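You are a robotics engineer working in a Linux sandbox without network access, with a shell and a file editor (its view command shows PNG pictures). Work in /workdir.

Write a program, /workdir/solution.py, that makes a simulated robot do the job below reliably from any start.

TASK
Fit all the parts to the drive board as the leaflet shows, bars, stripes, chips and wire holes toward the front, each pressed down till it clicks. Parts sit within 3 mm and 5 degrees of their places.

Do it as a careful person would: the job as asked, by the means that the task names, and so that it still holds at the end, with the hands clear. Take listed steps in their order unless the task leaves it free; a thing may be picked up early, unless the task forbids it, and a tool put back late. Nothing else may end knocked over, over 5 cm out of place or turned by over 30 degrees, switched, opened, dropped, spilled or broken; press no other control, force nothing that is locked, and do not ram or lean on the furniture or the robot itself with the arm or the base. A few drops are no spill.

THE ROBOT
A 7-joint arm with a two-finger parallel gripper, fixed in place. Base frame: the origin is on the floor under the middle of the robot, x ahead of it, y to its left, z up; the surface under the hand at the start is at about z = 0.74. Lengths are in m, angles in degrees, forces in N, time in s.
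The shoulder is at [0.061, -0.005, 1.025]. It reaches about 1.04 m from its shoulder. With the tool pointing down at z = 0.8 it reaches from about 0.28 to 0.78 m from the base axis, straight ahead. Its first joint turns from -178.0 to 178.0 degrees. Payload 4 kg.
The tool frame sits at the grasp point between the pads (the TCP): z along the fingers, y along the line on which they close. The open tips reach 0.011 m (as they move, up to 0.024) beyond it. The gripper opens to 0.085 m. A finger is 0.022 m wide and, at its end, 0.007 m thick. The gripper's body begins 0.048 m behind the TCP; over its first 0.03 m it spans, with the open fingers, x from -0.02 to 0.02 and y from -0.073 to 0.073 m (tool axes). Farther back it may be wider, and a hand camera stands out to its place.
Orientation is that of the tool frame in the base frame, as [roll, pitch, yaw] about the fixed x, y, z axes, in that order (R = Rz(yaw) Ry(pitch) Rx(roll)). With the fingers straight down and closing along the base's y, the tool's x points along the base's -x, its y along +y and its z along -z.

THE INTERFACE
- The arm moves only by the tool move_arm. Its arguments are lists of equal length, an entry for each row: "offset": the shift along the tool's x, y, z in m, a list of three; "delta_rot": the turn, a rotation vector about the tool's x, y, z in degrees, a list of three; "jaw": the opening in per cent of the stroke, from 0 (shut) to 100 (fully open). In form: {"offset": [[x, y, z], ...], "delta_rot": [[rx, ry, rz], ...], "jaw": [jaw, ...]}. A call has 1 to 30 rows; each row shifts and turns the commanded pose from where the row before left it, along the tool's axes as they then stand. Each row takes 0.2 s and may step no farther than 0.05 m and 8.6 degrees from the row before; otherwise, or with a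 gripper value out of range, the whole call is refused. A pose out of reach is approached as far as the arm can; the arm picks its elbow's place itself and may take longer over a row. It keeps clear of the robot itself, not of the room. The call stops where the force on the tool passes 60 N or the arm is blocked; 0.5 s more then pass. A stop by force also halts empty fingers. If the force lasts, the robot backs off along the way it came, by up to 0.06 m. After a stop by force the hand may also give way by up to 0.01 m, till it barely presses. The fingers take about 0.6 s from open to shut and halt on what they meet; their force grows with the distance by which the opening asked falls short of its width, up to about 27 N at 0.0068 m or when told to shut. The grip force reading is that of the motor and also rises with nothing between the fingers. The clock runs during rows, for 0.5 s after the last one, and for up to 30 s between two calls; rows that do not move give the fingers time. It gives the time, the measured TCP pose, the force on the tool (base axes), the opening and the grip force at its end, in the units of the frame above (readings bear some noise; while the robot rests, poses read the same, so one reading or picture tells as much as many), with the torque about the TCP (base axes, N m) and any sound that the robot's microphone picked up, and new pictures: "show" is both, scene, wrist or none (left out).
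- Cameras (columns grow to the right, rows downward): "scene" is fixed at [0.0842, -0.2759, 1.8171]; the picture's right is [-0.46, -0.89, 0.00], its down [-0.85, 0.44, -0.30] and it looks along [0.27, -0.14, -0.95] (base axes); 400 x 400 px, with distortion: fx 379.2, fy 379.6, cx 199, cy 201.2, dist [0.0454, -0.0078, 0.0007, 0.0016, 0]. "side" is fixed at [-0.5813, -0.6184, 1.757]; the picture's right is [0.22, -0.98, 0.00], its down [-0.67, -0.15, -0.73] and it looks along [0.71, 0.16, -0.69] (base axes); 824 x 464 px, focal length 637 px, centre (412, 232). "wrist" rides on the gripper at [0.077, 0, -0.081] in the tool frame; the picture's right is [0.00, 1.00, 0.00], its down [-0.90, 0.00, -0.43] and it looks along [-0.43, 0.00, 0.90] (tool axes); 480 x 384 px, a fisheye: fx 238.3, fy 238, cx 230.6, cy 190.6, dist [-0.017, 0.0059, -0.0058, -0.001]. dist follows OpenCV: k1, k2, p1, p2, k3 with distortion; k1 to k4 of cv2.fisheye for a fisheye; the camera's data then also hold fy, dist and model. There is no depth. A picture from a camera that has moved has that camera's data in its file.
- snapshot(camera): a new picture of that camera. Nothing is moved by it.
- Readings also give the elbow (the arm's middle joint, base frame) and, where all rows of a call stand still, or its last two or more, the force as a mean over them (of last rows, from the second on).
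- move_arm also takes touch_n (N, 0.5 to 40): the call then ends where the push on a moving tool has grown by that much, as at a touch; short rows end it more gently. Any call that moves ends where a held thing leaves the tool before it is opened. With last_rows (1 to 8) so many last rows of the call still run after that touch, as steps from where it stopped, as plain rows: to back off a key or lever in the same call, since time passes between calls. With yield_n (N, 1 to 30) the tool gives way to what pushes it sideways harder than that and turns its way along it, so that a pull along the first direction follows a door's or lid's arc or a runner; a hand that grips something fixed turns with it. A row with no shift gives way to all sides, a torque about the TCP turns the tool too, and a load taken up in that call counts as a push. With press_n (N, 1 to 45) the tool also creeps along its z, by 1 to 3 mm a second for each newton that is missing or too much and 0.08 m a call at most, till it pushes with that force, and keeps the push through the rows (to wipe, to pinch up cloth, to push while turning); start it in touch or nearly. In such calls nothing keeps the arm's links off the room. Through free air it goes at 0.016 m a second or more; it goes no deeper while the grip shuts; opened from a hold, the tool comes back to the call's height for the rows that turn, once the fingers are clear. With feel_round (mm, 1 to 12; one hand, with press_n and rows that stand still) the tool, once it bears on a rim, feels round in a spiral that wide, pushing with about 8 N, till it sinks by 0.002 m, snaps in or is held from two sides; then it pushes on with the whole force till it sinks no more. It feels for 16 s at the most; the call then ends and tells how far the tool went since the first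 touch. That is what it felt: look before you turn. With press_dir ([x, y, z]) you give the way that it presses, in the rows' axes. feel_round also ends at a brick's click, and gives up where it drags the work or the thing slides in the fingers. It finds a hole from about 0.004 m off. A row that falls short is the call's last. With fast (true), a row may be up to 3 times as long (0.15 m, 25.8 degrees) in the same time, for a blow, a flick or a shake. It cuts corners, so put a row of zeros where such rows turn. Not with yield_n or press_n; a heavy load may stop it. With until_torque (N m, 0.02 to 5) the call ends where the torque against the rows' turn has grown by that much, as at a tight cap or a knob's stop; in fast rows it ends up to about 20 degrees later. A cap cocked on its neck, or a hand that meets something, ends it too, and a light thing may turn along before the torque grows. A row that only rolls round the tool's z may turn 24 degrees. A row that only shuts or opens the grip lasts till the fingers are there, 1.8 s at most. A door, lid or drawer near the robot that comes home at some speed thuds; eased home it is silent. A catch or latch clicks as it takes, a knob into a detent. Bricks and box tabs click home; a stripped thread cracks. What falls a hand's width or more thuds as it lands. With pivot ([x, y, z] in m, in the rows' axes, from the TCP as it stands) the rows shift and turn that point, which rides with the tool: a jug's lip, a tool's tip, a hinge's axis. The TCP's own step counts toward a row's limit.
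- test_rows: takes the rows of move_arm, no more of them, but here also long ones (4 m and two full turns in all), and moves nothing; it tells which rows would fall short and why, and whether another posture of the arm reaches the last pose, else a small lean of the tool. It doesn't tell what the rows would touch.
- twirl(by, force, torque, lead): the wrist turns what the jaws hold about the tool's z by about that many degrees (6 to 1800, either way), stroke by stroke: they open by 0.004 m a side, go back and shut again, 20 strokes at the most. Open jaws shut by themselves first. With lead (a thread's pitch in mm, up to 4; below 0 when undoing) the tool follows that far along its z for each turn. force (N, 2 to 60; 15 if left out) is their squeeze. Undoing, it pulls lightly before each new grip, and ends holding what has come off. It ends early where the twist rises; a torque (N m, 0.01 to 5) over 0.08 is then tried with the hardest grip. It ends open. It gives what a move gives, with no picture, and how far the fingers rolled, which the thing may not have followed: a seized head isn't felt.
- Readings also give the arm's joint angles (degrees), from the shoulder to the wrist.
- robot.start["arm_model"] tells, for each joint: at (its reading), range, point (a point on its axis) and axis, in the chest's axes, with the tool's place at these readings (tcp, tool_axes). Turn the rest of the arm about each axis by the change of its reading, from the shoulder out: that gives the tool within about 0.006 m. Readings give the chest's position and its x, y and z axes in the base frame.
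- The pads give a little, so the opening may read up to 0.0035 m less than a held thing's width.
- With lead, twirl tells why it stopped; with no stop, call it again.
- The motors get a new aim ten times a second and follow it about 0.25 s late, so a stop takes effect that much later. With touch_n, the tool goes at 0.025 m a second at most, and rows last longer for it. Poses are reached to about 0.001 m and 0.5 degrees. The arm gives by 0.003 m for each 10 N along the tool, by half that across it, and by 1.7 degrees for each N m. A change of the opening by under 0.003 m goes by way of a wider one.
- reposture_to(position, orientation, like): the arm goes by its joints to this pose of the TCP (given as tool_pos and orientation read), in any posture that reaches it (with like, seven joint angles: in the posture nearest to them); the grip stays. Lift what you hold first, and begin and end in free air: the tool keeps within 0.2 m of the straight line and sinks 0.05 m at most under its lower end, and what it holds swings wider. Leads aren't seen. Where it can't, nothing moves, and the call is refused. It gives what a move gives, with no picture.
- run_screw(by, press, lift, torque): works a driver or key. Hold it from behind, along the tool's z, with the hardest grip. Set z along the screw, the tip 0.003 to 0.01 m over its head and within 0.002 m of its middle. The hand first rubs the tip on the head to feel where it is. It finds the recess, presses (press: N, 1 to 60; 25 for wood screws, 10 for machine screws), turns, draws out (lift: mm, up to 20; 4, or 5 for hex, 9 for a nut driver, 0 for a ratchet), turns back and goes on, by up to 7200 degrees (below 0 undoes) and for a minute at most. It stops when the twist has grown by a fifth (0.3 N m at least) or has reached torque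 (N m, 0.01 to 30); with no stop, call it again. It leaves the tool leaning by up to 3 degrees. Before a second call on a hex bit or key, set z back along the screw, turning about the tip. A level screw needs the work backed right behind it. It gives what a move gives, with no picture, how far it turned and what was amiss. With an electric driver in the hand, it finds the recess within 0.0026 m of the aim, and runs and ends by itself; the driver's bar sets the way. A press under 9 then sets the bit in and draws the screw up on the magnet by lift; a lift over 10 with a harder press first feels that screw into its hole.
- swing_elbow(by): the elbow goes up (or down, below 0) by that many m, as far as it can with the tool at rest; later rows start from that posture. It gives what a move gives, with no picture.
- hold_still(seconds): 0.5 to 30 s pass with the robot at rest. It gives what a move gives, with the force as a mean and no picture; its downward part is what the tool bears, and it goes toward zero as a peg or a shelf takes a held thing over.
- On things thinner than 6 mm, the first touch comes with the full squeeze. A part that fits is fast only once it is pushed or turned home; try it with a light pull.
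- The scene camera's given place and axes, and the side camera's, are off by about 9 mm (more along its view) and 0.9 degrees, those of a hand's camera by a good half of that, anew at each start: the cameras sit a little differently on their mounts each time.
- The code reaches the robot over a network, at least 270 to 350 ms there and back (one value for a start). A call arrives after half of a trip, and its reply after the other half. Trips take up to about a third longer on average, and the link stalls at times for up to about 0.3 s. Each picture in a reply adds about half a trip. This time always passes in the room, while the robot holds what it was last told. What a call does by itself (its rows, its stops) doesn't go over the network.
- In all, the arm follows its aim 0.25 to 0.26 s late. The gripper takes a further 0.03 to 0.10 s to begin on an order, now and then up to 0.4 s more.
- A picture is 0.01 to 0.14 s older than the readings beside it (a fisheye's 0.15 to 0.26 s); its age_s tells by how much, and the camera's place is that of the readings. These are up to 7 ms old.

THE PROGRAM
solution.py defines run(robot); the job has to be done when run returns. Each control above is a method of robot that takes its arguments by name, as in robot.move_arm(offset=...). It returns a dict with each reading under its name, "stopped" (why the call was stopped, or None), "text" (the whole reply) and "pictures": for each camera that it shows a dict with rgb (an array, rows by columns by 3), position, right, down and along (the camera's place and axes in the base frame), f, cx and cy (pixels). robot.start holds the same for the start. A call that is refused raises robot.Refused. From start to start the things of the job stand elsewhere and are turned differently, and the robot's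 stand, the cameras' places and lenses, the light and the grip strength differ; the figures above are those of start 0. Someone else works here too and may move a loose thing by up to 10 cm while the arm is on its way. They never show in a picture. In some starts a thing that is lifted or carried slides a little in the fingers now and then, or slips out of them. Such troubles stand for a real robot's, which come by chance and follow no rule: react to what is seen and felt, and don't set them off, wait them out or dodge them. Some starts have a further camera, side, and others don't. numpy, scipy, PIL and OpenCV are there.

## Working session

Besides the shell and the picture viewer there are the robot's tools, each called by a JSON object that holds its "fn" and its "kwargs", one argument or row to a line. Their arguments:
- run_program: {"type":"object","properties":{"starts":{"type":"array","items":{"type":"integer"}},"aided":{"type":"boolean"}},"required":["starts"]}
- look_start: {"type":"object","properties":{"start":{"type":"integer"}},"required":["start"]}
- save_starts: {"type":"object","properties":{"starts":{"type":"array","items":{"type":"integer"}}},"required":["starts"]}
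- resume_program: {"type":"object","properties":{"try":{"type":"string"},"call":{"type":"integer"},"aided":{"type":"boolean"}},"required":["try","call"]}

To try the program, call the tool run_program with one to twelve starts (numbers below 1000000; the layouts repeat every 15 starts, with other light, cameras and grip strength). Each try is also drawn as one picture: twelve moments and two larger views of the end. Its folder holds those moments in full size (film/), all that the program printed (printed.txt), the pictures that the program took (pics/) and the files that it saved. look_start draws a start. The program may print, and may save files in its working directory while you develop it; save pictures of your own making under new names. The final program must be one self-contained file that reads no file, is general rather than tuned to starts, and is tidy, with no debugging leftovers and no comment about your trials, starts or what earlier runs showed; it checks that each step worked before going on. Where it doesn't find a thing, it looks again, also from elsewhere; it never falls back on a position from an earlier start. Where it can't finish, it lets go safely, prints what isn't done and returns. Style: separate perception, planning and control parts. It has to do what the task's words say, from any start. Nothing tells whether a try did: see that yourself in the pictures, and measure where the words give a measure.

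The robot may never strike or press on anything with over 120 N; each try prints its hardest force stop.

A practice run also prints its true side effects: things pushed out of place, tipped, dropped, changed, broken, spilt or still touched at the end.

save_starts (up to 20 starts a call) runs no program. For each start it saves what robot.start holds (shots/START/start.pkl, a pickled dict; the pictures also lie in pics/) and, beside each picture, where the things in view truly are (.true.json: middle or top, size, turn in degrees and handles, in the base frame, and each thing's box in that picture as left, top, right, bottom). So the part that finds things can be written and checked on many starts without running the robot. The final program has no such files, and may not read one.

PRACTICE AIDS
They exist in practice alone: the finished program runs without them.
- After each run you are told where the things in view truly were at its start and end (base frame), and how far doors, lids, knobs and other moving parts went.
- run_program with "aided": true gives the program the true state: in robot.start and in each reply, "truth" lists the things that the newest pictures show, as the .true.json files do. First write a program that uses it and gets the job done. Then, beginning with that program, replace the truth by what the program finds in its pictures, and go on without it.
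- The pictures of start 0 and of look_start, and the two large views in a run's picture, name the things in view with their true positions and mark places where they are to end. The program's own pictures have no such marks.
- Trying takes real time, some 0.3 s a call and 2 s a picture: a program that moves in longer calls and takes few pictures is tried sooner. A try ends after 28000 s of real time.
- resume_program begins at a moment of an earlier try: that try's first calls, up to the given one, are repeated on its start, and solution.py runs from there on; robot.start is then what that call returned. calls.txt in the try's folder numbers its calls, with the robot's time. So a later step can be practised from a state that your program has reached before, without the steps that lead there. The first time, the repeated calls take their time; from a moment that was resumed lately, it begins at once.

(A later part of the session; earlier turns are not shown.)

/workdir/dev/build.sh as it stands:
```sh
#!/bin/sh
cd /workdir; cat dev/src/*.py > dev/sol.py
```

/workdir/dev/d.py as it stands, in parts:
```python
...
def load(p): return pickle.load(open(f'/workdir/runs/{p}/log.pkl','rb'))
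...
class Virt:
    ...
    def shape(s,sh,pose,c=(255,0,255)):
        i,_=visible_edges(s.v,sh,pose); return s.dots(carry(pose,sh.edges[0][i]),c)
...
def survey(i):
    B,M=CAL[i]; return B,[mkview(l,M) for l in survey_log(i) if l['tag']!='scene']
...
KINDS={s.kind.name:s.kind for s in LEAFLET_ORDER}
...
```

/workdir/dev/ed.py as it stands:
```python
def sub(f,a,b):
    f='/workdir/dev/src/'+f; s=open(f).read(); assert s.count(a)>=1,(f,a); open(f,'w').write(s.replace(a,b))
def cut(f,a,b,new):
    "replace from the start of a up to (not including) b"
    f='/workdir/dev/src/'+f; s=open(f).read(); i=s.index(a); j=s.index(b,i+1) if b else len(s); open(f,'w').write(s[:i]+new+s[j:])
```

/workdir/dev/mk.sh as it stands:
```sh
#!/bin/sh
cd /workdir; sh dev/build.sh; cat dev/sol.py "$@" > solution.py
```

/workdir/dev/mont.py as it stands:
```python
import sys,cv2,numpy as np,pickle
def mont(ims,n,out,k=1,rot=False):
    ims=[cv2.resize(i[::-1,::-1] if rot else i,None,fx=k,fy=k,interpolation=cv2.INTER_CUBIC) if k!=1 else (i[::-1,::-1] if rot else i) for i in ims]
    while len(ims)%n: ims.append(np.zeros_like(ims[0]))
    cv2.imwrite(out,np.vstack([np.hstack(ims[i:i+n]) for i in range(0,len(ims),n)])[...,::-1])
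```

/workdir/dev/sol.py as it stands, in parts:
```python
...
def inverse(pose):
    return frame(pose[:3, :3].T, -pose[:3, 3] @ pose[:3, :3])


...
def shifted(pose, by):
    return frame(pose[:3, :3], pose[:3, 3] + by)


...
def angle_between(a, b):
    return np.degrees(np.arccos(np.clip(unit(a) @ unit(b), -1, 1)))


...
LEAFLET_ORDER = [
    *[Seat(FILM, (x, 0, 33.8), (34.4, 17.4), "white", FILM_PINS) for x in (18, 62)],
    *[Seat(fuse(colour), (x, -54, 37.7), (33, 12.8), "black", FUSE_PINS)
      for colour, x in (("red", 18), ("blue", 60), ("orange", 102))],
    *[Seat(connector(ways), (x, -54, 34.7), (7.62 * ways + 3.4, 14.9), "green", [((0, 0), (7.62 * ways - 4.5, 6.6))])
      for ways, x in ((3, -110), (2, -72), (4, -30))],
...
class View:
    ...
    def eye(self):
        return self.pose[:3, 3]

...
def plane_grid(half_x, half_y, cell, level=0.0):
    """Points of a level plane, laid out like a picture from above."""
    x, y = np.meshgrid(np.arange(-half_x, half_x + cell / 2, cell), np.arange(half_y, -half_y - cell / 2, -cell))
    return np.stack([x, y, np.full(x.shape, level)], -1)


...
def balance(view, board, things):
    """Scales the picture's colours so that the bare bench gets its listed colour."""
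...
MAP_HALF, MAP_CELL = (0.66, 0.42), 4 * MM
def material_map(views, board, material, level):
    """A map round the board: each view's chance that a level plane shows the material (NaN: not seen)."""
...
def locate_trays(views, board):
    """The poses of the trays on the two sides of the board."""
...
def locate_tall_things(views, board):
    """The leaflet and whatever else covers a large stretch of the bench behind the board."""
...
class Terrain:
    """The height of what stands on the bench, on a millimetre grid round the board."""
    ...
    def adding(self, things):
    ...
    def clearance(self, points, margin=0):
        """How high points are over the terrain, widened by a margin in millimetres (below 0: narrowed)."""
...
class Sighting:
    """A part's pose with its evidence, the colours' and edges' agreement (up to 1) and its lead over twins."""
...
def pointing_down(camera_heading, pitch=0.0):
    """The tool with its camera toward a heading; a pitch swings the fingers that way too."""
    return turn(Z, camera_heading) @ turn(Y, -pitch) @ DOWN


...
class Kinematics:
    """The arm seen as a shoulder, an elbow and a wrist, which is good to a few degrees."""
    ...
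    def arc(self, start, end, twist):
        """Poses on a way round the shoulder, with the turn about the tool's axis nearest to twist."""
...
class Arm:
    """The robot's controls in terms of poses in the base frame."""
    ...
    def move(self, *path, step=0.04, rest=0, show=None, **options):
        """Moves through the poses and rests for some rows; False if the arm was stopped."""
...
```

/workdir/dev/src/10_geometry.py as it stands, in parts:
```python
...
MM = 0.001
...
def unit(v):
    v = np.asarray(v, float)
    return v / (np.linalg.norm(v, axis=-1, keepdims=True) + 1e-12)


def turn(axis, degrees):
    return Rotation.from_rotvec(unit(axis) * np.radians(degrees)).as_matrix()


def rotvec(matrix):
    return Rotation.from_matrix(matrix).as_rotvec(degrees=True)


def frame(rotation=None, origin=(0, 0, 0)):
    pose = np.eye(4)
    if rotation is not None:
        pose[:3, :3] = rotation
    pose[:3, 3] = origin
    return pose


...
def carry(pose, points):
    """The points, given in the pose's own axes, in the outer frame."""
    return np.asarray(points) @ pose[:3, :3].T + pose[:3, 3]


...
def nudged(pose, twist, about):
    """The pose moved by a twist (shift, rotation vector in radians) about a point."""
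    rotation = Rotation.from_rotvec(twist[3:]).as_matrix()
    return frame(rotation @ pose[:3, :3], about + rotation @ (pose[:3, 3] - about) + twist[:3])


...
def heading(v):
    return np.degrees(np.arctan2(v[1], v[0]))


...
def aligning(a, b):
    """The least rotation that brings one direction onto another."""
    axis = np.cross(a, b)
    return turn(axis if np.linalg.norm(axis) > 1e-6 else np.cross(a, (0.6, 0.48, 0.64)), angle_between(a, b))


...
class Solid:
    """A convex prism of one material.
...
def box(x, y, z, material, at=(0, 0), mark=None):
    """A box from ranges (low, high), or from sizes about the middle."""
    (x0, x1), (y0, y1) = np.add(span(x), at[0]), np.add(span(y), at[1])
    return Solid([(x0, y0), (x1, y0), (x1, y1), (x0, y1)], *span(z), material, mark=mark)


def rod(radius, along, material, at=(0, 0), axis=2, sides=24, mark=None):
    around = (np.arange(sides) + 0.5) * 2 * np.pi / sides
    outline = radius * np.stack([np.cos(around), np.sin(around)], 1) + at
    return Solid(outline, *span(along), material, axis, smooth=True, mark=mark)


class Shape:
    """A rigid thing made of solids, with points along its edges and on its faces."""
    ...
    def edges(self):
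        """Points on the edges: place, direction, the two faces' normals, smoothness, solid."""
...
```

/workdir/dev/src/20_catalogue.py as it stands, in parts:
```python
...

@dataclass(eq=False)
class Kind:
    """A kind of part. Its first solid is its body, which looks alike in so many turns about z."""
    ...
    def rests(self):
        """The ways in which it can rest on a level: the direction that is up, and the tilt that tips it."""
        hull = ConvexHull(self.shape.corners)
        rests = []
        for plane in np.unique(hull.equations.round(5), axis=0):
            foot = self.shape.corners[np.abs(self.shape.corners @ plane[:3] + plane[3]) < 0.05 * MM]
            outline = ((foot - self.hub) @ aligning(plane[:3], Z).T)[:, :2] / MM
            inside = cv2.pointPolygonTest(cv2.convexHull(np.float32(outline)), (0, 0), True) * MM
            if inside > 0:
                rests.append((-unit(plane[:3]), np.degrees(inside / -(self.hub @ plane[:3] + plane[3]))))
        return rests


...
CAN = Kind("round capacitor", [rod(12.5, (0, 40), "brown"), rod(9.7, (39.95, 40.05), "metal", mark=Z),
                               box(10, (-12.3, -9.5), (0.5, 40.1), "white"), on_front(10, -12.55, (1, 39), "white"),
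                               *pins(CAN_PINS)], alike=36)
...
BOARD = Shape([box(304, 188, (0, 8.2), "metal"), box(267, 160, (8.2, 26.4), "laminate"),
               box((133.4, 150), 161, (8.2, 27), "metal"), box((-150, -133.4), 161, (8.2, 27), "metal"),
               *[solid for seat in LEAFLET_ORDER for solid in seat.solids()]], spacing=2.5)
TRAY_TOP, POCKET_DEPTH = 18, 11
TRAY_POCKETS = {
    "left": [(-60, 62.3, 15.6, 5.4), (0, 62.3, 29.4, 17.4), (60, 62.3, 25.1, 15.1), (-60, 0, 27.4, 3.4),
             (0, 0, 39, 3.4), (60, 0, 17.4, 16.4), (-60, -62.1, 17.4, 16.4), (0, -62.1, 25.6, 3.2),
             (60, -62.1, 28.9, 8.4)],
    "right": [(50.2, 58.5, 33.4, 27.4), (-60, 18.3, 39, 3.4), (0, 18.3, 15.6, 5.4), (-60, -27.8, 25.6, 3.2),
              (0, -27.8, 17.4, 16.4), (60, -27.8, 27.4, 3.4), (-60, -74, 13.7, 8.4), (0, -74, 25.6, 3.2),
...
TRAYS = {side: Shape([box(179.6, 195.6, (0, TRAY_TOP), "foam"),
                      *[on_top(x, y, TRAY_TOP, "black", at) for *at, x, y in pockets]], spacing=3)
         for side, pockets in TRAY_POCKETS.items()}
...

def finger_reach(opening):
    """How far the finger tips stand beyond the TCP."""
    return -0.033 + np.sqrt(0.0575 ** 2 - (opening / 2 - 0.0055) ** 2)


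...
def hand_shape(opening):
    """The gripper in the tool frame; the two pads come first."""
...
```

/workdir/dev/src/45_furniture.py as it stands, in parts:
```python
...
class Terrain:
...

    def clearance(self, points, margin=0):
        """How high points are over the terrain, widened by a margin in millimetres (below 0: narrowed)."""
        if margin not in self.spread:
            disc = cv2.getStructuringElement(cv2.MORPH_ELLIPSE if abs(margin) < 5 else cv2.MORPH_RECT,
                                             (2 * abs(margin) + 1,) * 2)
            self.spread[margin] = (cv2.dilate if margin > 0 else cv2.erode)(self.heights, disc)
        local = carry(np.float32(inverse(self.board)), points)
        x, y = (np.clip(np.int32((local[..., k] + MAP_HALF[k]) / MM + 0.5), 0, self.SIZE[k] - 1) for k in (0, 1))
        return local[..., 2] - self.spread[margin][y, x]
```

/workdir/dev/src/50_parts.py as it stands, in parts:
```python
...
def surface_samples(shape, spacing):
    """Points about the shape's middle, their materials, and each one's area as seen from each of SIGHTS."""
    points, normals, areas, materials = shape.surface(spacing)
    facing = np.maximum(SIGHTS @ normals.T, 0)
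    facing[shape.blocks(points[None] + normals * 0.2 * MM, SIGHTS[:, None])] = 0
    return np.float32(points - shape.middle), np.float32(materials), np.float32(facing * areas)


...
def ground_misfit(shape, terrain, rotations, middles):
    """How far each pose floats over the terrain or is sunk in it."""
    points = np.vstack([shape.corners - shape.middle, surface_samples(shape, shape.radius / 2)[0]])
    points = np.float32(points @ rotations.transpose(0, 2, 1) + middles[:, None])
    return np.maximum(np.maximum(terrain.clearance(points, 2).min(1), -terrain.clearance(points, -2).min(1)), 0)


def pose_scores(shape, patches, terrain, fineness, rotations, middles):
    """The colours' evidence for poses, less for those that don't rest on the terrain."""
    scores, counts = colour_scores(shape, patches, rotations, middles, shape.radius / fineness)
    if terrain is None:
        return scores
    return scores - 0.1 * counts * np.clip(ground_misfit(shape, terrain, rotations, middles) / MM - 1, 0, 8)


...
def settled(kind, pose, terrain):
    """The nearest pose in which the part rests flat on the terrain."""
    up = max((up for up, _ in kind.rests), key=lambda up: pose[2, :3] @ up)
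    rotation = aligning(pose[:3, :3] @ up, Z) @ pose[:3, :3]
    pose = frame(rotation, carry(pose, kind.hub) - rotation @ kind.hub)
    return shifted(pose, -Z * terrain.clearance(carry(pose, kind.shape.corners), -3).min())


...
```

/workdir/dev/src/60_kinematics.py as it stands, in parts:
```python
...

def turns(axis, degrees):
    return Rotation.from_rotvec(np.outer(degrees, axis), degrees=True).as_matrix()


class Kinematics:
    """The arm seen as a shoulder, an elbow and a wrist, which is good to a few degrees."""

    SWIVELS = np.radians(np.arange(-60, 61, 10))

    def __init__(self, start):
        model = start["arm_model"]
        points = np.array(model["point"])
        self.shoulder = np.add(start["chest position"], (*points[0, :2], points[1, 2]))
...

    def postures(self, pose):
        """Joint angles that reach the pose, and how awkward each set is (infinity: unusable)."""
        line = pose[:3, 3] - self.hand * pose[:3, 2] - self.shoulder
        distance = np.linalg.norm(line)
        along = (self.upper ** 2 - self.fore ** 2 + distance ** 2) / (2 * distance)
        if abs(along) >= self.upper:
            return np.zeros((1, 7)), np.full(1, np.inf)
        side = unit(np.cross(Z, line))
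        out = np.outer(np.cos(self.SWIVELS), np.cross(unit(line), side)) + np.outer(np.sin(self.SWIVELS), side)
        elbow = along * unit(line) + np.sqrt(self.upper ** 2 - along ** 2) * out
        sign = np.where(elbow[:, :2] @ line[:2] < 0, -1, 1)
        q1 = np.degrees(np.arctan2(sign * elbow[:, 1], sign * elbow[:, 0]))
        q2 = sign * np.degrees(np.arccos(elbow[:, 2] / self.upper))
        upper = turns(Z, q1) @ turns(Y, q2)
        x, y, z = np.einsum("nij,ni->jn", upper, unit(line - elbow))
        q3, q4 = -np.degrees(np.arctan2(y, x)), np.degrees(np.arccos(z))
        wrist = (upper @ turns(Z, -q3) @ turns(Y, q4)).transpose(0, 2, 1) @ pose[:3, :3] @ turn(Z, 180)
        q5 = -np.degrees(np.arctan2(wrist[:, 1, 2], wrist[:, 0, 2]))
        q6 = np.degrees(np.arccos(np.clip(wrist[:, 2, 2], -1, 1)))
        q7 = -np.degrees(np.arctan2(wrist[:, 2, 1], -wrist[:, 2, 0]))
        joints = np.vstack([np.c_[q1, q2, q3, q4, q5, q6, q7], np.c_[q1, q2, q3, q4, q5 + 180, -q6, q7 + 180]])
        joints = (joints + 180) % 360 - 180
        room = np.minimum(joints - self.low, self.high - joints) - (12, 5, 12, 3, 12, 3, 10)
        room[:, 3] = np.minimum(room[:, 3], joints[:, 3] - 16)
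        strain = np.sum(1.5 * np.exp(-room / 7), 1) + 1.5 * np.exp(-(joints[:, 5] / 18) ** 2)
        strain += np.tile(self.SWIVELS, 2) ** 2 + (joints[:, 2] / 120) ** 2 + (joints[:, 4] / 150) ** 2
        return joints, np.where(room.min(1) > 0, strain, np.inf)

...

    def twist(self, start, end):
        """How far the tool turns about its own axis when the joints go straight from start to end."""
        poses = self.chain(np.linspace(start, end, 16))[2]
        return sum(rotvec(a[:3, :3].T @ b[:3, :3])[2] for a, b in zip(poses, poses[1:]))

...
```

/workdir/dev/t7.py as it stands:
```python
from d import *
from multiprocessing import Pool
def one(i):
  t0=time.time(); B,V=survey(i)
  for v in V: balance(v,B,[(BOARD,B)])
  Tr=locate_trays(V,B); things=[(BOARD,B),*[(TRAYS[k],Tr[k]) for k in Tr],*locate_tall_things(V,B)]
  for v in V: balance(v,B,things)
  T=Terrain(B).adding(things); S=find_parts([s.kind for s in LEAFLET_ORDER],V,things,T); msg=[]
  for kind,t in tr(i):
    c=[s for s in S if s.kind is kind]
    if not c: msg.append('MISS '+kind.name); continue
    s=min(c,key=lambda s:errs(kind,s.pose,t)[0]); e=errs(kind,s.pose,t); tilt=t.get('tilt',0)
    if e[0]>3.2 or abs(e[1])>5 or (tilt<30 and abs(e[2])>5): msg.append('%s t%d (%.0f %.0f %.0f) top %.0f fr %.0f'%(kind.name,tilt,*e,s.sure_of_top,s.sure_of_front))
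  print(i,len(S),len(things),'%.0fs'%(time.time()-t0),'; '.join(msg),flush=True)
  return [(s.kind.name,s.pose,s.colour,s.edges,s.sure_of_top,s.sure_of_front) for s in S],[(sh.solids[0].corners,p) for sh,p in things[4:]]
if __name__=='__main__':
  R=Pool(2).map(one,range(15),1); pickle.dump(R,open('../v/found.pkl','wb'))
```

```bash
cd /workdir/dev && sleep 5 && cat > src/70_grasps.py <<'E'


# =============================================================================
# Planning: grasps and regrasps
# =============================================================================

PAD_HALF = 11 * MM
STEEPEST_LEAN = 62
TIGHT, ROOMY = 2.5 * MM, 6 * MM
REGRASP_COST = 3.0


@functools.lru_cache(256)
def hand_points(opening):
    """Points on the fingers, on the rest of the gripper, and on the camera and the wrist."""
    solids = hand_shape(opening).solids
    slim = [solids[index] for index in (0, 1, 2, 7)]
    fingers, gripper = Shape(slim, spacing=4), Shape([solid for solid in solids if solid not in slim], spacing=14)
    return [np.float32(np.vstack(points)) for points in (
        (fingers.corners, fingers.edges[0]), (gripper.corners, gripper.edges[0]), (WRIST.corners, WRIST.edges[0]))]


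def contact(points, normals, areas, pads):
    """For pads (side, depth) that close along -y: where each meets the points, the patch's area, middle and radius."""
    beside, beyond = np.abs(points[:, 0] - pads[:, :1]) - PAD_HALF, points[:, 2] - pads[:, 1:]
    level = np.where(np.maximum(beside, beyond) < 1.5 * MM, points[:, 1], -1).max(1)
    under = (np.maximum(beside, beyond) < -0.7 * MM) & (beyond > -0.035) & (points[:, 1] > level[:, None] - 0.3 * MM)
    weights = under * (normals[:, 1] > 0.98) * areas
    area = weights.sum(1) + 1e-12
    middle = weights @ points[:, ::2] / area[:, None]
    spread = weights @ np.sum(points[:, ::2] ** 2, 1) / area - np.sum(middle ** 2, 1)
    return level, area, middle, np.sqrt(np.maximum(spread, 1e-12))


class Grasps:
    """The ways of holding a kind of part: tool poses in its frame, with widths and weaknesses."""

    PADS = np.array(list(itertools.product(range(-15, 16, 3), range(-12, 16, 3)))) * MM

    def __init__(self, kind):
        self.kind = kind
        surface = kind.shape.surface(1.3 * MM)[:3]
        axes = turns(Z, np.arange(0, 180, 15)) @ X if kind is CAN else (X, Y)
        rows = []
        for closing in axes:
            for approach in turns(closing, np.arange(0, 360, 7.5)) @ Z:
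                rows += self.along(np.stack([np.cross(closing, approach), closing, approach], 1), *surface)
        self.poses, self.widths, self.weaknesses, self.levers = map(np.array, zip(*rows))
        self.families = np.unique(self.poses[:, :3, :3].round(3) + 0.0, axis=0, return_inverse=True)[1].ravel()

    def along(self, axes, points, normals, areas):
        """The useful grasps with the tool's axes as given, and with the tool turned half round."""
        points, normals, sides = (points - self.kind.hub) @ axes, normals @ axes, []
        for mirror in ((1, 1, 1), (1, -1, 1)):
            facing = normals[:, 1] * mirror[1] > 0.3
            sides.append(contact(points[facing] * mirror, normals[facing] * mirror, areas[facing], self.PADS))
        level, area, middle, radius = map(np.array, zip(*sides))
        radius, skew = radius.min(0), np.linalg.norm(middle[0] - middle[1], axis=1)
        weakness = 4 * MM / radius + 25 * MM ** 2 / area.min(0) + (skew / radius) ** 2
        weakness += 0.1 * (np.linalg.norm(middle.mean(0), axis=1) / radius) ** 2 + np.abs(self.PADS[:, 0]) / 0.06
        rows = []
        for index in np.flatnonzero(weakness < min(weakness.min() + 3.5, 7)):
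            (side, depth), width = self.PADS[index], level[:, index].sum()
            origin = self.kind.hub + axes @ (side, level[0, index] - width / 2, depth - finger_reach(width))
            centre = self.kind.hub + axes[:, ::2] @ middle[:, index].mean(0)
            lever = abs(centre @ np.cross(axes[:, 1], Z)) / radius[index]
            rows += [(frame(axes * flip, origin), round(width, 3), weakness[index], lever) for flip in (1, (-1, -1, 1))]
        return rows


grasps_of = functools.lru_cache(Grasps)


def lowest(terrain, tools, points, margin):
    """For each tool pose, the least height of its points over the terrain."""
    tools = np.float32(tools)
    return terrain.clearance(points @ tools[:, :3, :3].transpose(0, 2, 1) + tools[:, None, :3, 3], margin).min(1)


def fingers_fit(terrain, tools, width, gap, margin):
    """Whether the fingers have room to come along the tool's axis with a gap to the part, and to close."""
    closed, opened = hand_points(width)[0], hand_points(round(width + 2 * gap, 3))[0]
    fits = lowest(terrain, tools, closed, margin) > 1.2 * MM
    for back in (0, 0.008, 0.025):
        fits[fits] = lowest(terrain, tools[fits], opened - np.float32(back * Z), margin) > 1.2 * MM
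    return fits


def grasp_costs(grasps, pose, terrain, kinematics, wanted=True):
    """What each grasp costs with the part at the pose (infinity: impossible), and the gap to open by."""
    tools = pose @ grasps.poses
    lean = np.degrees(np.arccos(np.clip(-tools[:, 2, 2], -1, 1)))
    costs, gaps = np.full(len(tools), np.inf), np.full(len(tools), TIGHT)
    possible = wanted & (lean < STEEPEST_LEAN) & (np.abs(tools[:, 2, 1]) < 0.8)
    for width in np.unique(grasps.widths[possible]):
        index = np.flatnonzero(possible & (grasps.widths == width))
        index = index[fingers_fit(terrain, tools[index], width, TIGHT, 1)]
        _, gripper, wrist = hand_points(round(width + 2 * ROOMY, 3))
        index = index[lowest(terrain, tools[index], gripper, 6) > 5 * MM]
        index = index[lowest(terrain, tools[index], wrist, 14) > 8 * MM]
        costs[index] = 2.0
        for cost, gap, margin in ((0.8, TIGHT, 2), (0.4, 4 * MM, 2), (0.0, ROOMY, 3)):
            index = index[fingers_fit(terrain, tools[index], width, gap, margin)]
            costs[index], gaps[index] = cost, gap
    index = np.flatnonzero(np.isfinite(costs))
    _, first, family = np.unique(grasps.families[index], return_index=True, return_inverse=True)
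    costs[index] += 0.6 * kinematics.strains(tools[index[first]])[family]
    return costs + 0.7 * (lean / 60) ** 2 + 3 * tools[:, 2, 1] ** 2, gaps


@dataclass
class Transfer:
    """One move of a part: the grasp (the tool in its frame) and where it is put, with the gaps for both ends."""
    grasp: np.ndarray
    width: float
    goal: np.ndarray
    pick_gap: float
    drop_gap: float
    final: bool
    cost: float


def seat_poses(scene, seat):
    pose = scene.board @ seat.pose
    return [pose, pose @ frame(turn(Z, 180))] if seat.kind.symmetric else [pose]


def free_spots(scene, terrain, kinematics, count):
    """Places on the bare bench with room round them and within easy reach."""
    grid = carry(scene.board, plane_grid(*MAP_HALF, MAP_CELL))
    room = ndimage.distance_transform_edt(terrain.clearance(grid, 3) > -MM) * MAP_CELL
    merit = np.minimum(room, 0.11) - 0.25 * np.abs(np.linalg.norm((grid - kinematics.shoulder)[..., :2], axis=-1) - 0.47)
    merit[~scene.bare] = -np.inf
    spots = []
    for _ in range(count):
        spots.append(grid[np.unravel_index(merit.argmax(), merit.shape)])
        merit[np.linalg.norm(grid - spots[-1], axis=-1) < 0.2] = -np.inf
    return spots


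def perches(kind, scene, terrain, kinematics):
    """Poses in which a part can be put down to take it anew. A round capacitor stands in a tray's pocket."""
    poses = []
    if kind is CAN:
        pockets = [carry(scene.trays[side], np.array([x, y, TRAY_TOP]) * MM) for side in scene.trays
                   for x, y, *size in TRAY_POCKETS[side] if 16 < min(size) and max(size) < 20]
        ring = 0.018 * turns(Z, np.arange(0, 360, 30)) @ X
        poses += [frame(None, pocket) for pocket in pockets if terrain.clearance(pocket + ring, 4).min() > -MM]
    if not poses:
        ups = [up for up, tipping in kind.rests if tipping > 10 or (kind is CAN and up @ X > 0.99)]
        poses = [settled(kind, frame(aligning(up, Z), spot - aligning(up, Z) @ kind.hub), terrain)
                 for spot in free_spots(scene, terrain, kinematics, 1) for up in ups]
    return [nudged(pose, np.radians([0, 0, 0, 0, 0, yaw]), carry(pose, kind.hub))
            for pose in poses for yaw in range(0, 360, 30)]


def plan_transfer(scene, kinematics, part, seat, held=None, avoid=()):
    """The first move of the cheapest way to bring a part to its seat (or, with none, out of the way).

    With held (a grasp's index), the part is in the hand already. None if there is no way.
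    """
    grasps = grasps_of(part.kind)
    terrain = scene.terrain(without=[part])
    picks, pick_gaps = grasp_costs(grasps, part.pose, terrain, kinematics)
    for tool in avoid:
        picks += 3 * (np.einsum("nij,ij->n", (part.pose @ grasps.poses)[:, :3, :3], tool[:3, :3]) > 2.9)
    picks += grasps.weaknesses
    if not np.isfinite(picks).any():
        return None
    goals = seat_poses(scene, seat) if seat else []
    costs, gaps = [list(each) for each in zip(*[grasp_costs(grasps, goal, terrain, kinematics) for goal in goals])] or ([], [])
    lean = np.arccos(np.clip(-grasps.poses[:, 2, 2], -1, 1))
    costs = [cost + 0.5 * grasps.levers ** 2 + lean ** 2 for cost in costs]
    finals = len(goals)
    if not goals or np.min(picks + costs) > 2 * REGRASP_COST + 1:
        goals += perches(part.kind, scene, terrain, kinematics)
        places, place_gaps = zip(*[grasp_costs(grasps, goal, terrain, kinematics) for goal in goals[finals:]])
        places, onward = np.array(places), np.zeros((len(places), 1))
        if seat:
            ahead = np.min(costs, 0)
            for _ in range(3):
                onward = REGRASP_COST + (places + grasps.weaknesses + ahead).min(1, keepdims=True)
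                ahead = np.minimum(ahead, (places + onward).min(0))
        costs, gaps = costs + list(places + onward), gaps + list(place_gaps)
    totals = picks + np.array(costs)
    goal, index = np.unravel_index(totals.argmin(), totals.shape)
    if not np.isfinite(totals[goal, index]):
        return None
    return Transfer(grasps.poses[index], grasps.widths[index], goals[goal], pick_gaps[index], gaps[goal][index],
                    goal < finals, totals[goal, index])
E
cat > src/55_scene.py <<'E'


@dataclass
class Scene:
    """What is known to be where."""
    board: np.ndarray
    trays: dict = field(default_factory=dict)
    tall: list = field(default_factory=list)
    bare: np.ndarray = None
    loose: list = field(default_factory=list)
    fitted: list = field(default_factory=list)

    @property
    def furniture(self):
        return [(BOARD, self.board), *[(TRAYS[side], pose) for side, pose in self.trays.items()], *self.tall]

    def parts(self, without=()):
        return ([(seat.kind.shape, self.board @ seat.pose) for seat in self.fitted]
                + [(part.kind.shape, part.pose) for part in self.loose if part not in without])

    def things(self, without=()):
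        return self.furniture + self.parts(without)

    def terrain(self, without=()):
        return self.ground.adding(self.parts(without))

    def map_furniture(self, views):
        for view in views:
            balance(view, self.board, self.furniture)
        self.trays, self.tall = locate_trays(views, self.board), locate_tall_things(views, self.board)
        for view in views:
            balance(view, self.board, self.furniture)
        self.ground = Terrain(self.board).adding(self.furniture)
        bench = material_map(views, self.board, "bench", 0).max(0).filled(0) > 0.5
        self.bare = ndimage.binary_erosion(ndimage.binary_closing(bench, iterations=8), iterations=12)
E
python - <<'E'
from ed import *
sub('50_parts.py','@dataclass\nclass Sighting','@dataclass(eq=False)\nclass Sighting')
sub('20_catalogue.py','np.degrees(inside / -(self.hub @ plane[:3] + plane[3]))','heading((-(self.hub @ plane[:3] + plane[3]), inside))')
sub('20_catalogue.py','''def finger_reach(opening):''','''WRIST = Shape([Solid([(-85, 39), (-130, 39), (-130, 110), (-96, 100), (-78, 78)], -22, 22, "black", axis=1),
               box((-70, 0), 90, (-190, -140), "white"), rod(48, (-360, -150), "white", sides=12)], spacing=20)


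def finger_reach(opening):''')
cut('60_kinematics.py','def turns(axis','class Kinematics','''''')
sub('10_geometry.py','''def rotvec(matrix):''','''def turns(axis, degrees):
    """The rotations about one axis by an array of angles."""
    cross = np.cross(np.eye(3), axis)
    angles = np.radians(degrees)[..., None, None]
    return np.eye(3) + np.sin(angles) * cross + (1 - np.cos(angles)) * (cross @ cross)


def rotvec(matrix):''')
cut('60_kinematics.py','    def postures(self','    def twist(self','''    def postures(self, poses):
        """For each pose, sets of joint angles that reach it, and how awkward each is (infinity: unusable)."""
        line = (poses[:, :3, 3] - self.hand * poses[:, :3, 2] - self.shoulder)[:, None]
        distance = np.linalg.norm(line, axis=-1, keepdims=True)
        along = np.clip((self.upper ** 2 - self.fore ** 2 + distance ** 2) / (2 * distance), -self.upper, self.upper)
        side = unit(np.cross(Z, line))
        out = np.cos(self.SWIVELS)[:, None] * np.cross(unit(line), side) + np.sin(self.SWIVELS)[:, None] * side
        elbow = along * unit(line) + np.sqrt(self.upper ** 2 - along ** 2) * out
        sign = np.where(np.sum(elbow[..., :2] * line[..., :2], -1) < 0, -1, 1)
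        q1 = np.degrees(np.arctan2(sign * elbow[..., 1], sign * elbow[..., 0]))
        q2 = sign * np.degrees(np.arccos(np.clip(elbow[..., 2] / self.upper, -1, 1)))
        upper = turns(Z, q1) @ turns(Y, q2)
        x, y, z = np.einsum("nsij,nsi->jns", upper, unit(line - elbow))
        q3, q4 = -np.degrees(np.arctan2(y, x)), np.degrees(np.arccos(np.clip(z, -1, 1)))
        wrist = (upper @ turns(Z, -q3) @ turns(Y, q4)).swapaxes(2, 3) @ poses[:, None, :3, :3] @ turn(Z, 180)
        q5 = -np.degrees(np.arctan2(wrist[..., 1, 2], wrist[..., 0, 2]))
        q6 = np.degrees(np.arccos(np.clip(wrist[..., 2, 2], -1, 1)))
        q7 = -np.degrees(np.arctan2(wrist[..., 2, 1], -wrist[..., 2, 0]))
        joints = np.concatenate([np.stack([q1, q2, q3, q4, q5 + flip, q6 * (1 - flip / 90), q7 + flip], -1)
                                 for flip in (0, 180)], 1)
        joints = (joints + 180) % 360 - 180
        room = np.minimum(joints - self.low, self.high - joints) - (12, 5, 12, 3, 12, 3, 10)
        room[..., 3] = np.minimum(room[..., 3], joints[..., 3] - 16)
        strain = np.sum(1.5 * np.exp(-room / 7), -1) + 1.5 * np.exp(-(joints[..., 5] / 18) ** 2)
        strain += np.tile(self.SWIVELS, 2) ** 2 + (joints[..., 2] / 120) ** 2 + (joints[..., 4] / 150) ** 2
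        return joints, np.where((room.min(-1) > 0) & (np.hypot(line[..., 0], line[..., 1]) > 0.17), strain, np.inf)

    def strains(self, poses):
        return self.postures(np.asarray(poses))[1].min(1)

    def posture(self, pose, near):
        """The easiest posture for the pose, with some weight on staying near another."""
        joints, strain = (each[0] for each in self.postures(pose[None]))
        return joints[np.argmin(strain + np.abs(joints - near).sum(1) / 500)]

''')
E
sleep 200; cat ../v/t7.txt
```

```text
0 19 7 90s film capacitor t0 (8 180 -1) top 1239 fr inf
1 19 7 93s film capacitor t90 (7 0 1) top 108 fr inf; 4-way connector t21 (9 139 180) top 223 fr 253
3 19 6 67s 
2 19 6 70s 
4 19 6 64s 
5 19 7 68s 
```

```bash
cd /workdir/dev && cat > x3.py <<'E'

def run(robot):
    np.set_printoptions(suppress=True,linewidth=170,precision=1)
    a=Arm(robot); K=a.kinematics
    def err(t): return '%s%s'%((a.pose[:3,3]-t[:3,3])*1000,np.round(np.linalg.norm(rotvec(a.pose[:3,:3]@t[:3,:3].T)),1))
    for R,P in ((pointing_down(0),(0.55,0.1,0.9)),(pointing_down(0,45),(0.6,-0.15,0.9)),(pointing_down(90,-45),(0.5,0.1,0.92))):
        t=frame(R,P); q=K.posture(t,a.joints); a.move(*K.arc(a.aim,t,K.twist(a.joints,q)))
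        out=[err(t)]
        for i in range(3): a.move(rest=1); out.append(err(t))
        print('fast',*out,a.joints)
        out=[]
        for i in range(2):
            t=shifted(t,-0.02*Z); a.move(t,step=0.01); out.append(err(t)); a.move(rest=1); out.append(err(t))
        print('down',*out)
        out=[]
        for i in range(4):
            a.move(shifted(a.aim,t[:3,3]-a.pose[:3,3])); out.append(err(t))
        print('corr',*out)
        out=[]
        for i in range(3):
            t=shifted(t,-0.004*Z); a.move(shifted(a.aim,-0.004*Z),step=0.002,touch_n=3); out.append(err(t))
        print('slow',*out,a.stopped)
E
sh mk.sh dev/x3.py; cat ../v/t7.txt
```

```text
0 19 7 90s film capacitor t0 (8 180 -1) top 1239 fr inf
1 19 7 93s film capacitor t90 (7 0 1) top 108 fr inf; 4-way connector t21 (9 139 180) top 223 fr 253
3 19 6 67s 
2 19 6 70s 
4 19 6 64s 
5 19 7 68s 
7 19 6 69s 
6 19 6 81s 
```

{"fn": "run_program", "kwargs": {
  "starts": [12]
}}

```text
start 12: the program ran to its end; ended at 64 s after 45 calls; force stops 0; side effects: none; picture: runs/011_start12/film.png
truly, at the start (base frame, m): film capacitor middle [0.54, -0.359, 0.747], turned -3.0 degrees; film capacitor middle [0.454, 0.498, 0.747], turned 72.0 degrees; red fuse middle [0.443, -0.051, 0.744], turned 90.0 degrees; blue fuse middle [0.379, 0.376, 0.744], turned 82.0 degrees; orange fuse middle [0.397, 0.055, 0.744], turned -63.0 degrees; three-way connector middle [0.683, -0.005, 0.747], turned -82.0 degrees; two-way connector middle [0.689, 0.054, 0.752], turned -131.0 degrees; four-way connector middle [0.385, 0.289, 0.752], turned 143.0 degrees; cube relay middle [0.505, 0.499, 0.756], turned 95.0 degrees; cube relay middle [0.657, -0.348, 0.751], turned 125.0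 degrees; cube relay middle [0.582, 0.512, 0.756], turned -116.0 degrees; red card middle [0.605, -0.144, 0.774], turned -90.0 degrees; purple card middle [0.573, 0.38, 0.774], turned -90.0 degrees; ring inductor middle [0.406, 0.121, 0.759], turned 125.0 degrees; power module middle [0.558, 0.273, 0.753], turned 180.0 degrees; round capacitor middle [0.694, 0.516, 0.764], turned -22.0 degrees
truly, at the end (base frame, m): film capacitor middle [0.54, -0.359, 0.747], turned -3.0 degrees; film capacitor middle [0.454, 0.498, 0.747], turned 72.0 degrees; red fuse middle [0.443, -0.051, 0.744], turned 90.0 degrees; blue fuse middle [0.379, 0.376, 0.744], turned 82.0 degrees; orange fuse middle [0.397, 0.055, 0.744], turned -63.0 degrees; three-way connector middle [0.683, -0.005, 0.747], turned -82.0 degrees; two-way connector middle [0.689, 0.054, 0.752], turned -131.0 degrees; four-way connector middle [0.385, 0.289, 0.752], turned 143.0 degrees; cube relay middle [0.505, 0.499, 0.756], turned 95.0 degrees; cube relay middle [0.657, -0.348, 0.751], turned 125.0 degrees; cube relay middle [0.582, 0.512, 0.756], turned -116.0 degrees; red card middle [0.605, -0.144, 0.774], turned -90.0 degrees; purple card middle [0.573, 0.38, 0.774], turned -90.0 degrees; ring inductor middle [0.406, 0.121, 0.759], turned 125.0 degrees; power module middle [0.558, 0.273, 0.753], turned 180.0 degrees; round capacitor middle [0.694, 0.516, 0.764], turned -22.0 degrees
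fast [-0.6 -0.9 -0.5]0.1 [-0.5 -1.2 -0.8]0.0 [-0.5 -1.2 -0.7]0.0 [-0.5 -1.2 -0.7]0.0 [  5.2  34.2  -9.7  88.1   6.3  58.2 -16.5]
down [-0.4 -1.3 -1.1]0.1 [-0.4 -0.9 -0.6]0.0 [-0.2 -0.7 -1.6]0.1 [ 0.1 -0.6 -0.9]0.0
corr [0.1 0.6 0.1]0.0 [-0.4 -0.1 -0.6]0.1 [-0.1  0.5  0.8]0.0 [ 0.6  0.1 -0.8]0.0
slow [-0.4 -0.5 -0.1]0.0 [ 0.8 -0.5  0.3]0.0 [ 0.3 -0.6  0.3]0.0 None
fast [-0.3  0.3  0.7]0.2 [-0.2  0.4  0.3]0.3 [-0.2  0.4  0.4]0.2 [-0.2  0.4  0.4]0.3 [-46.   32.2 -28.1 121.6  20.8 -12.8   5.1]
down [ 0.6  0.6 -0.2]0.3 [0.5 0.5 0.1]0.2 [ 0.2 -0.3 -0.9]0.3 [ 0.2 -0.3 -0.9]0.2
corr [ 0.5 -0.6  0.2]0.2 [-0.5  0.7  0.1]0.2 [ 0.4 -0.7  0.6]0.3 [-0.5  0.7 -0.8]0.2
slow [-0.4  0.9 -1.4]0.3 [-0.3  0.7 -0.2]0.3 [-1.5  0.8 -1.3]0.3 None
fast [ 1.4 -0.4 -0.4]0.2 [ 1.  -0.6 -0.3]0.1 [ 1.  -0.7 -0.3]0.1 [ 1.  -0.7 -0.3]0.1 [59.4 49.6 43.5 84.1  9.5 75.1 63.9]
down [ 1.1  0.3 -0.5]0.1 [ 0.9  0.3 -0.4]0.2 [ 0.3 -0.8 -0.1]0.1 [ 0.5 -0.5  0.2]0.2
corr [ 0.5 -0.6  0.2]0.1 [-0.5  1.2 -1.2]0.1 [ 0.5 -0.3  0.8]0.2 [-0.8  0.2 -0.2]0.1
slow [-0.3  0.1  0.1]0.1 [-0.9  0.2  0.6]0.1 [-1.6  0.4  0. ]0.1 None
```

```bash
cd /workdir/dev
cat >> d.py <<'E'
def scene_of(i):
    F=pickle.load(open('/workdir/v/found.pkl','rb')); B,V=survey(i); sc=Scene(B); sc.map_furniture(V)
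    sc.loose=[Sighting(KINDS[f[0]],f[1],0,f[2],f[3]) for f in F[i][0]]
    return sc,Kinematics(pickle.load(open(f'/workdir/shots/{i}/start.pkl','rb'))),V
E
cat > p1.py <<'E'
from d import *
from multiprocessing import Pool
def lean(T): return angle_between(T[:3,2],-Z)*(1 if T[2,0]>0 else -1)
def one(i):
    sc,K,V=scene_of(i); out=[]; t00=time.time()
    for seat in LEAFLET_ORDER:
        cands=[p for p in sc.loose if p.kind is seat.kind]
        if not cands: out.append('MISSING '+seat.kind.name); sc.fitted.append(seat); continue
        plans=[(plan_transfer(sc,K,p,seat),p) for p in cands]
        t,p=min(plans,key=lambda x:x[0].cost if x[0] else 1e9)
        at=np.round(carry(inverse(sc.board),p.middle)*1000).astype(int); tilt=angle_between(p.pose[:3,2],Z)
        s='%s t%.0f %s'%(seat.kind.name[:9],tilt,at[:2])
        n=0; c0=t.cost if t else None
        while t and n<4:
            s+=' [%s %.0f>%.0f c%.1f]'%('xyz'[np.abs(t.grasp[:3,1]).argmax()],lean(p.pose@t.grasp),lean(t.goal@t.grasp),t.cost); n+=1
            if t.final: break
            p.pose=t.goal; t=plan_transfer(sc,K,p,seat)
        if not t: s+=' NONE'
        if not t or n>1 or c0>6.5 or len(sys.argv)>1: out.append(s)
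        sc.loose.remove(p); sc.fitted.append(seat)
    print(i,'%.0fs'%(time.time()-t00),'\n   '.join(out),flush=True)
if __name__=='__main__':
    t0=time.time()
    for k in KINDS.values(): g=grasps_of(k)
    print([(k.name[:6],len(grasps_of(k).poses),grasps_of(k).weaknesses.min().round(1)) for k in KINDS.values()],time.time()-t0)
    if len(sys.argv)>1: one(int(sys.argv[1]))
    else: Pool(2).map(one,range(15),1)
E
while pgrep -f t7.py >/dev/null; do sleep 5; done; tail -7 ../v/t7.txt; python p1.py 12
```

```text
8 19 7 59s round capacitor t0 (1 0 17) top 6131 fr 80
9 19 6 66s 
10 18 7 67s film capacitor t66 (8 48 -0) top 329 fr inf; round capacitor t0 (382 90 99) top 1319 fr 162
11 19 7 73s 
12 18 5 58s 
13 19 7 56s 
14 19 6 54s 
[('film c', 17208, np.float64(0.4)), ('red fu', 15318, np.float64(0.4)), ('blue f', 15318, np.float64(0.4)), ('orange', 15318, np.float64(0.4)), ('3-way ', 15016, np.float64(0.5)), ('2-way ', 14388, np.float64(0.7)), ('4-way ', 15532, np.float64(0.4)), ('relay', 17376, np.float64(0.5)), ('red ca', 10200, np.float64(0.7)), ('purple', 10200, np.float64(0.7)), ('ring i', 11266, np.float64(0.5)), ('power ', 17076, np.float64(0.4)), ('heat s', 19386, np.float64(0.4)), ('round ', 48796, np.float64(0.6)), ('transf', 19216, np.float64(0.4))] 8.211982011795044
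12 187s film capa t90 [450 -17] [x 0>-0 c6.3] [x 60>-30 c2.6]
   film capa t90 [-408 -104] [x 0>-0 c8.9] [x 60>-30 c5.2]
   red fuse t90 [ 141 -114] [x -7>-7 c8.7] [x 60>-30 c4.6]
   blue fuse t90 [-286 -179] [x 45>-45 c7.2]
   orange fu t90 [  35 -161] [x -8>-7 c9.1] [x 60>-30 c5.0]
   3-way con t90 [ 96 125] [x 0>-0 c7.5] [x 60>-30 c3.6]
   2-way con t0 [ 36 131] [y 0>-0 c0.8]
   4-way con t0 [-199 -173] [y 0>-0 c0.7]
   relay t0 [-410  -53] [y -0>0 c0.6]
   relay t0 [-422   24] [y 8>8 c0.6]
   relay t90 [439  99] [y -0>0 c5.9] [y 60>-30 c2.3]
   red card t0 [234  47] [y -0>0 c1.1]
   purple ca t0 [-290   15] [x 0>-0 c1.0]
   ring indu t0 [ -31 -152] [y -7>-8 c0.6]
   power mod t51 [-183    0] [x 29>-23 c1.8]
   heat sink t89 [282 171] [y 9>7 c5.7] [y 60>-30 c2.2]
   round cap t0 [-427  136] [y 23>23 c1.1]
   MISSING round capacitor
   transform t0 [ 315 -100] [x 0>-0 c0.7]
```

```bash
cd /workdir/dev && python - <<'E'
from ed import *
cut('45_furniture.py','    def clearance(self',None,'''    def widened(self, margin):
        if margin not in self.spread:
            disc = cv2.getStructuringElement(cv2.MORPH_ELLIPSE if abs(margin) < 5 else cv2.MORPH_RECT,
                                             (2 * abs(margin) + 1,) * 2)
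            self.spread[margin] = (cv2.dilate if margin > 0 else cv2.erode)(self.heights, disc)
        return self.spread[margin]

    def clearance(self, points, margin=0):
        """How high points are over the terrain, widened by a margin in millimetres (below 0: narrowed)."""
        local = carry(inverse(self.board), points)
        x, y = (np.clip(np.int32((local[..., k] + MAP_HALF[k]) / MM + 0.5), 0, self.SIZE[k] - 1) for k in (0, 1))
        return local[..., 2] - self.widened(margin)[y, x]

    def lowest(self, poses, points, margin):
        """For each pose, the least clearance of the points that it carries."""
        if not len(poses):
            return np.zeros(0)
        grid = frame(np.diag([1 / MM, 1 / MM, 1]), (*np.divide(MAP_HALF, MM), 0)) @ inverse(self.board)
        x, y, z = np.float32((grid @ poses)[:, :3].swapaxes(0, 1)) @ np.float32([*points.T, np.ones(len(points))])
        return (z - cv2.remap(self.widened(margin), x, y, cv2.INTER_NEAREST, borderMode=cv2.BORDER_REPLICATE)).min(1)
''')
cut('50_parts.py','''    points = np.vstack([shape.corners - shape.middle''','\n\ndef pose_scores','''    points = np.vstack([shape.corners - shape.middle, surface_samples(shape, shape.radius / 2)[0]])
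    poses = np.tile(np.eye(4), (len(middles), 1, 1))
    poses[:, :3, :3], poses[:, :3, 3] = rotations, middles
    return np.maximum(np.maximum(terrain.lowest(poses, points, 2), -terrain.lowest(poses, points, -2)), 0)
''')
cut('70_grasps.py','def lowest(terrain','@dataclass\nclass Transfer','''def fingers_fit(terrain, tools, width, gap, margin):
    """Whether the fingers have room to come along the tool's axis with a gap to the part, and to close."""
    closed, opened = hand_points(width)[0], hand_points(round(width + 2 * gap, 3))[0]
    fits = np.ones(len(tools), bool)
    for points in (closed[:16], closed, opened, opened - 0.012 * Z):
        fits[fits] = terrain.lowest(tools[fits], points, margin) > 1.2 * MM
    return fits


def grasp_costs(grasps, pose, terrain, kinematics):
    """What each grasp costs with the part at the pose (infinity: impossible), and the gap to open by."""
    costs, gaps = np.full(len(grasps.poses), np.inf), np.zeros(len(grasps.poses))
    _, skew, down = (pose[2, :3] @ grasps.poses[:, :3, :3]).T
    lean = np.degrees(np.arccos(np.clip(-down, -1, 1)))
    index = np.flatnonzero((lean < STEEPEST_LEAN) & (np.abs(skew) < 0.8))
    _, first, family = np.unique(grasps.families[index], return_index=True, return_inverse=True)
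    strain = np.full(len(costs), np.inf)
    strain[index] = kinematics.strains(pose @ grasps.poses[index[first]])[family]
    for width in np.unique(grasps.widths[index]):
        index = np.flatnonzero(np.isfinite(strain) & (grasps.widths == width))
        _, gripper, wrist = hand_points(round(width + 2 * ROOM[0][0], 3))
        for gap, margin, cost in ROOM:
            tools = pose @ grasps.poses[index]
            fits = fingers_fit(terrain, tools, width, gap, margin)
            clear = fits.copy()
            clear[clear] = terrain.lowest(tools[clear], wrist, 14) > 8 * MM
            clear[clear] = terrain.lowest(tools[clear], gripper, 6) > 5 * MM
            costs[index[clear]], gaps[index[clear]] = cost, gap
            index = index[~fits]
    return costs + 0.6 * strain + 0.7 * (lean / 60) ** 2 + 3 * skew ** 2, gaps


''')
sub('70_grasps.py','TIGHT, ROOMY = 2.5 * MM, 6 * MM\n','ROOM = [(6 * MM, 3, 0.0), (4 * MM, 2, 0.4), (2.5 * MM, 2, 0.9), (2 * MM, 1, 2.0)]  # gap, margin (mm), cost\n')
sub('70_grasps.py','range(-15, 16, 3), range(-12, 16, 3)','range(-16, 17, 4), range(-12, 16, 3)')
sub('70_grasps.py','if tipping > 10 or (kind is CAN and up @ X > 0.99)]','''if (tipping > 10 or up @ X > 0.99) and up @ Z > -0.5
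               and (not kind.symmetric or up @ (X + Y) > -0.1)]''')
E
python p1.py 12 | tail -19 | head -3;  python - <<'E'
import sys; sys.argv=['',12]
import cProfile,pstats,p1
for k in p1.KINDS.values(): p1.grasps_of(k)
cProfile.run('p1.one(12)','/tmp/prof')
pstats.Stats('/tmp/prof').sort_stats('tottime').print_stats(8)
E
```

```text
12 6s film capa t90 [450 -17] NONE
   film capa t90 [-408 -104] NONE
   red fuse t90 [ 141 -114] [x -7>-7 c7.9] [x 60>-30 c3.8]
12 5s film capa t90 [450 -17] NONE
   film capa t90 [-408 -104] NONE
   red fuse t90 [ 141 -114] [x -7>-7 c7.9] [x 60>-30 c3.8]
   blue fuse t90 [-286 -179] [x 45>-45 c6.3]
   orange fu t90 [  35 -161] NONE
   3-way con t90 [ 96 125] [x 0>-0 c7.1] [x 60>-30 c3.3]
   2-way con t0 [ 36 131] [y 0>-0 c0.8]
   4-way con t0 [-199 -173] [y 0>-0 c0.7]
   relay t0 [-410  -53] [y -0>0 c0.6]
   relay t0 [-422   24] [y 8>8 c0.6]
   relay t90 [439  99] [y -0>0 c5.9] [y 60>-30 c2.3]
   red card t0 [234  47] [y -0>0 c1.1]
   purple ca t0 [-290   15] [x 0>-0 c1.0]
   ring indu t0 [ -31 -152] [y -7>-8 c0.6]
   power mod t51 [-183    0] [x 36>-15 c1.6]
   heat sink t89 [282 171] NONE
   round cap t0 [-427  136] [y 23>23 c1.1]
   MISSING round capacitor
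   transform t0 [ 315 -100] [x -7>-8 c0.8]
Tue Dec 22 15:59:13 2026    /tmp/prof

         1396525 function calls (1396465 primitive calls) in 7.614 seconds

   Ordered by: internal time
   List reduced from 495 to 8 due to restriction <8>

   ncalls  tottime  percall  cumtime  percall filename:lineno(function)
     6058    1.380    0.000    1.380    0.000 {remap}
    37652    1.264    0.000    1.264    0.000 {method 'reduce' of 'numpy.ufunc' objects}
    13248    0.809    0.000    2.852    0.000 /workdir/dev/sol.py:951(lowest)
      455    0.405    0.001    4.264    0.009 /workdir/dev/sol.py:1498(grasp_costs)
      363    0.326    0.001    0.829    0.002 /workdir/dev/sol.py:177(blocks)
      103    0.257    0.002    0.257    0.002 {filter2D}
     5742    0.217    0.000    0.554    0.000 /workdir/dev/sol.py:133(entry)
      234    0.207    0.001    0.207    0.001 {built-in method scipy.ndimage._nd_image.correlate1d}
```

```bash
cd /workdir/dev && python - <<'E'
from ed import *
sub('70_grasps.py','''and up @ Z > -0.5
               and (not kind.symmetric or up @ (X + Y) > -0.1)]''','and up @ Z > -0.5]')
E
sed -i 's/if not t or n>1 or c0>6.5 or/if not t or n>2 or c0>8.5 or/' p1.py; python p1.py | tail -n +2
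```

```text
1 15s blue fuse t90 [-424 -175] [x -8>-7 c9.7] [x 52>-38 c5.7]
0 18s orange fu t90 [327 133] NONE
3 5s orange fu t90 [189  42] NONE
   4-way con t0 [-256  217] NONE
2 15s red fuse t90 [327 132] NONE
   round cap t90 [101 125] NONE
4 16s film capa t90 [-103  124] [x -0>-0 c8.7] [x -30>60 c5.0]
   blue fuse t90 [-322  246] NONE
   relay t90 [247 169] [x 37>38 c8.6] [x 60>-30 c3.5]
5 14s film capa t83 [180   7] NONE
   orange fu t90 [321 206] [x 23>22 c10.7] [x 53>-38 c5.7]
6 6s film capa t90 [-347 -129] [x 7>8 c9.0] [x -30>60 c5.2]
   blue fuse t90 [-329  234] NONE
   orange fu t92 [-11 -99] NONE
   ring indu t99 [ 12 147] [x 6>6 c10.3] [x 62>-38 c4.7]
7 10s film capa t90 [-129  135] [x -0>-0 c9.2] [x 53>-38 c5.5]
   blue fuse t90 [-391 -197] [x -8>-8 c9.5] [x 53>-38 c5.4]
   orange fu t90 [ 281 -232] [x -7>-7 c9.6] [x 53>-38 c5.4]
8 13s film capa t90 [-282  131] [x 7>7 c9.1] [x -30>60 c5.1]
   blue fuse t90 [-434  213] NONE
   orange fu t90 [194 139] [x 8>7 c9.9] [x 53>-38 c5.7]
9 12s blue fuse t90 [-289  143] [x 15>15 c10.5] [x 60>-30 c5.8]
   orange fu t90 [436  -3] [x 8>7 c9.9] [x 60>-30 c5.8]
10 12s film capa t114 [ 138 -102] [x 2>-23 c9.2] [x -30>60 c5.1]
   round cap t90 [-24 129] NONE
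   MISSING round capacitor
11 6s film capa t90 [399   3] NONE
   red fuse t86 [167 -29] NONE
   blue fuse t90 [-405   63] [x 7>8 c9.9] [x 52>-38 c5.6]
   orange fu t90 [158  96] [x 38>-53 c9.2]
   3-way con t0 [250 250] NONE
12 17s film capa t90 [-408 -104] [x 0>-0 c9.2] [x 53>-38 c5.6]
   orange fu t90 [  35 -161] [x -8>-7 c9.5] [x 53>-38 c5.4]
   MISSING round capacitor
13 28s film capa t90 [ 216 -110] [x 0>0 c10.7] [x 52>-38 c5.3]
   round cap t90 [-312  169] NONE
14 16s film capa t90 [-243  154] [x -23>-22 c9.4] [x 53>-38 c5.2]
   blue fuse t104 [-150   98] [x 40>53 c13.4] [x 52>-38 c5.8]
   orange fu t101 [ 115 -102] [x 4>-8 c10.2] [x 52>-38 c5.7]
```

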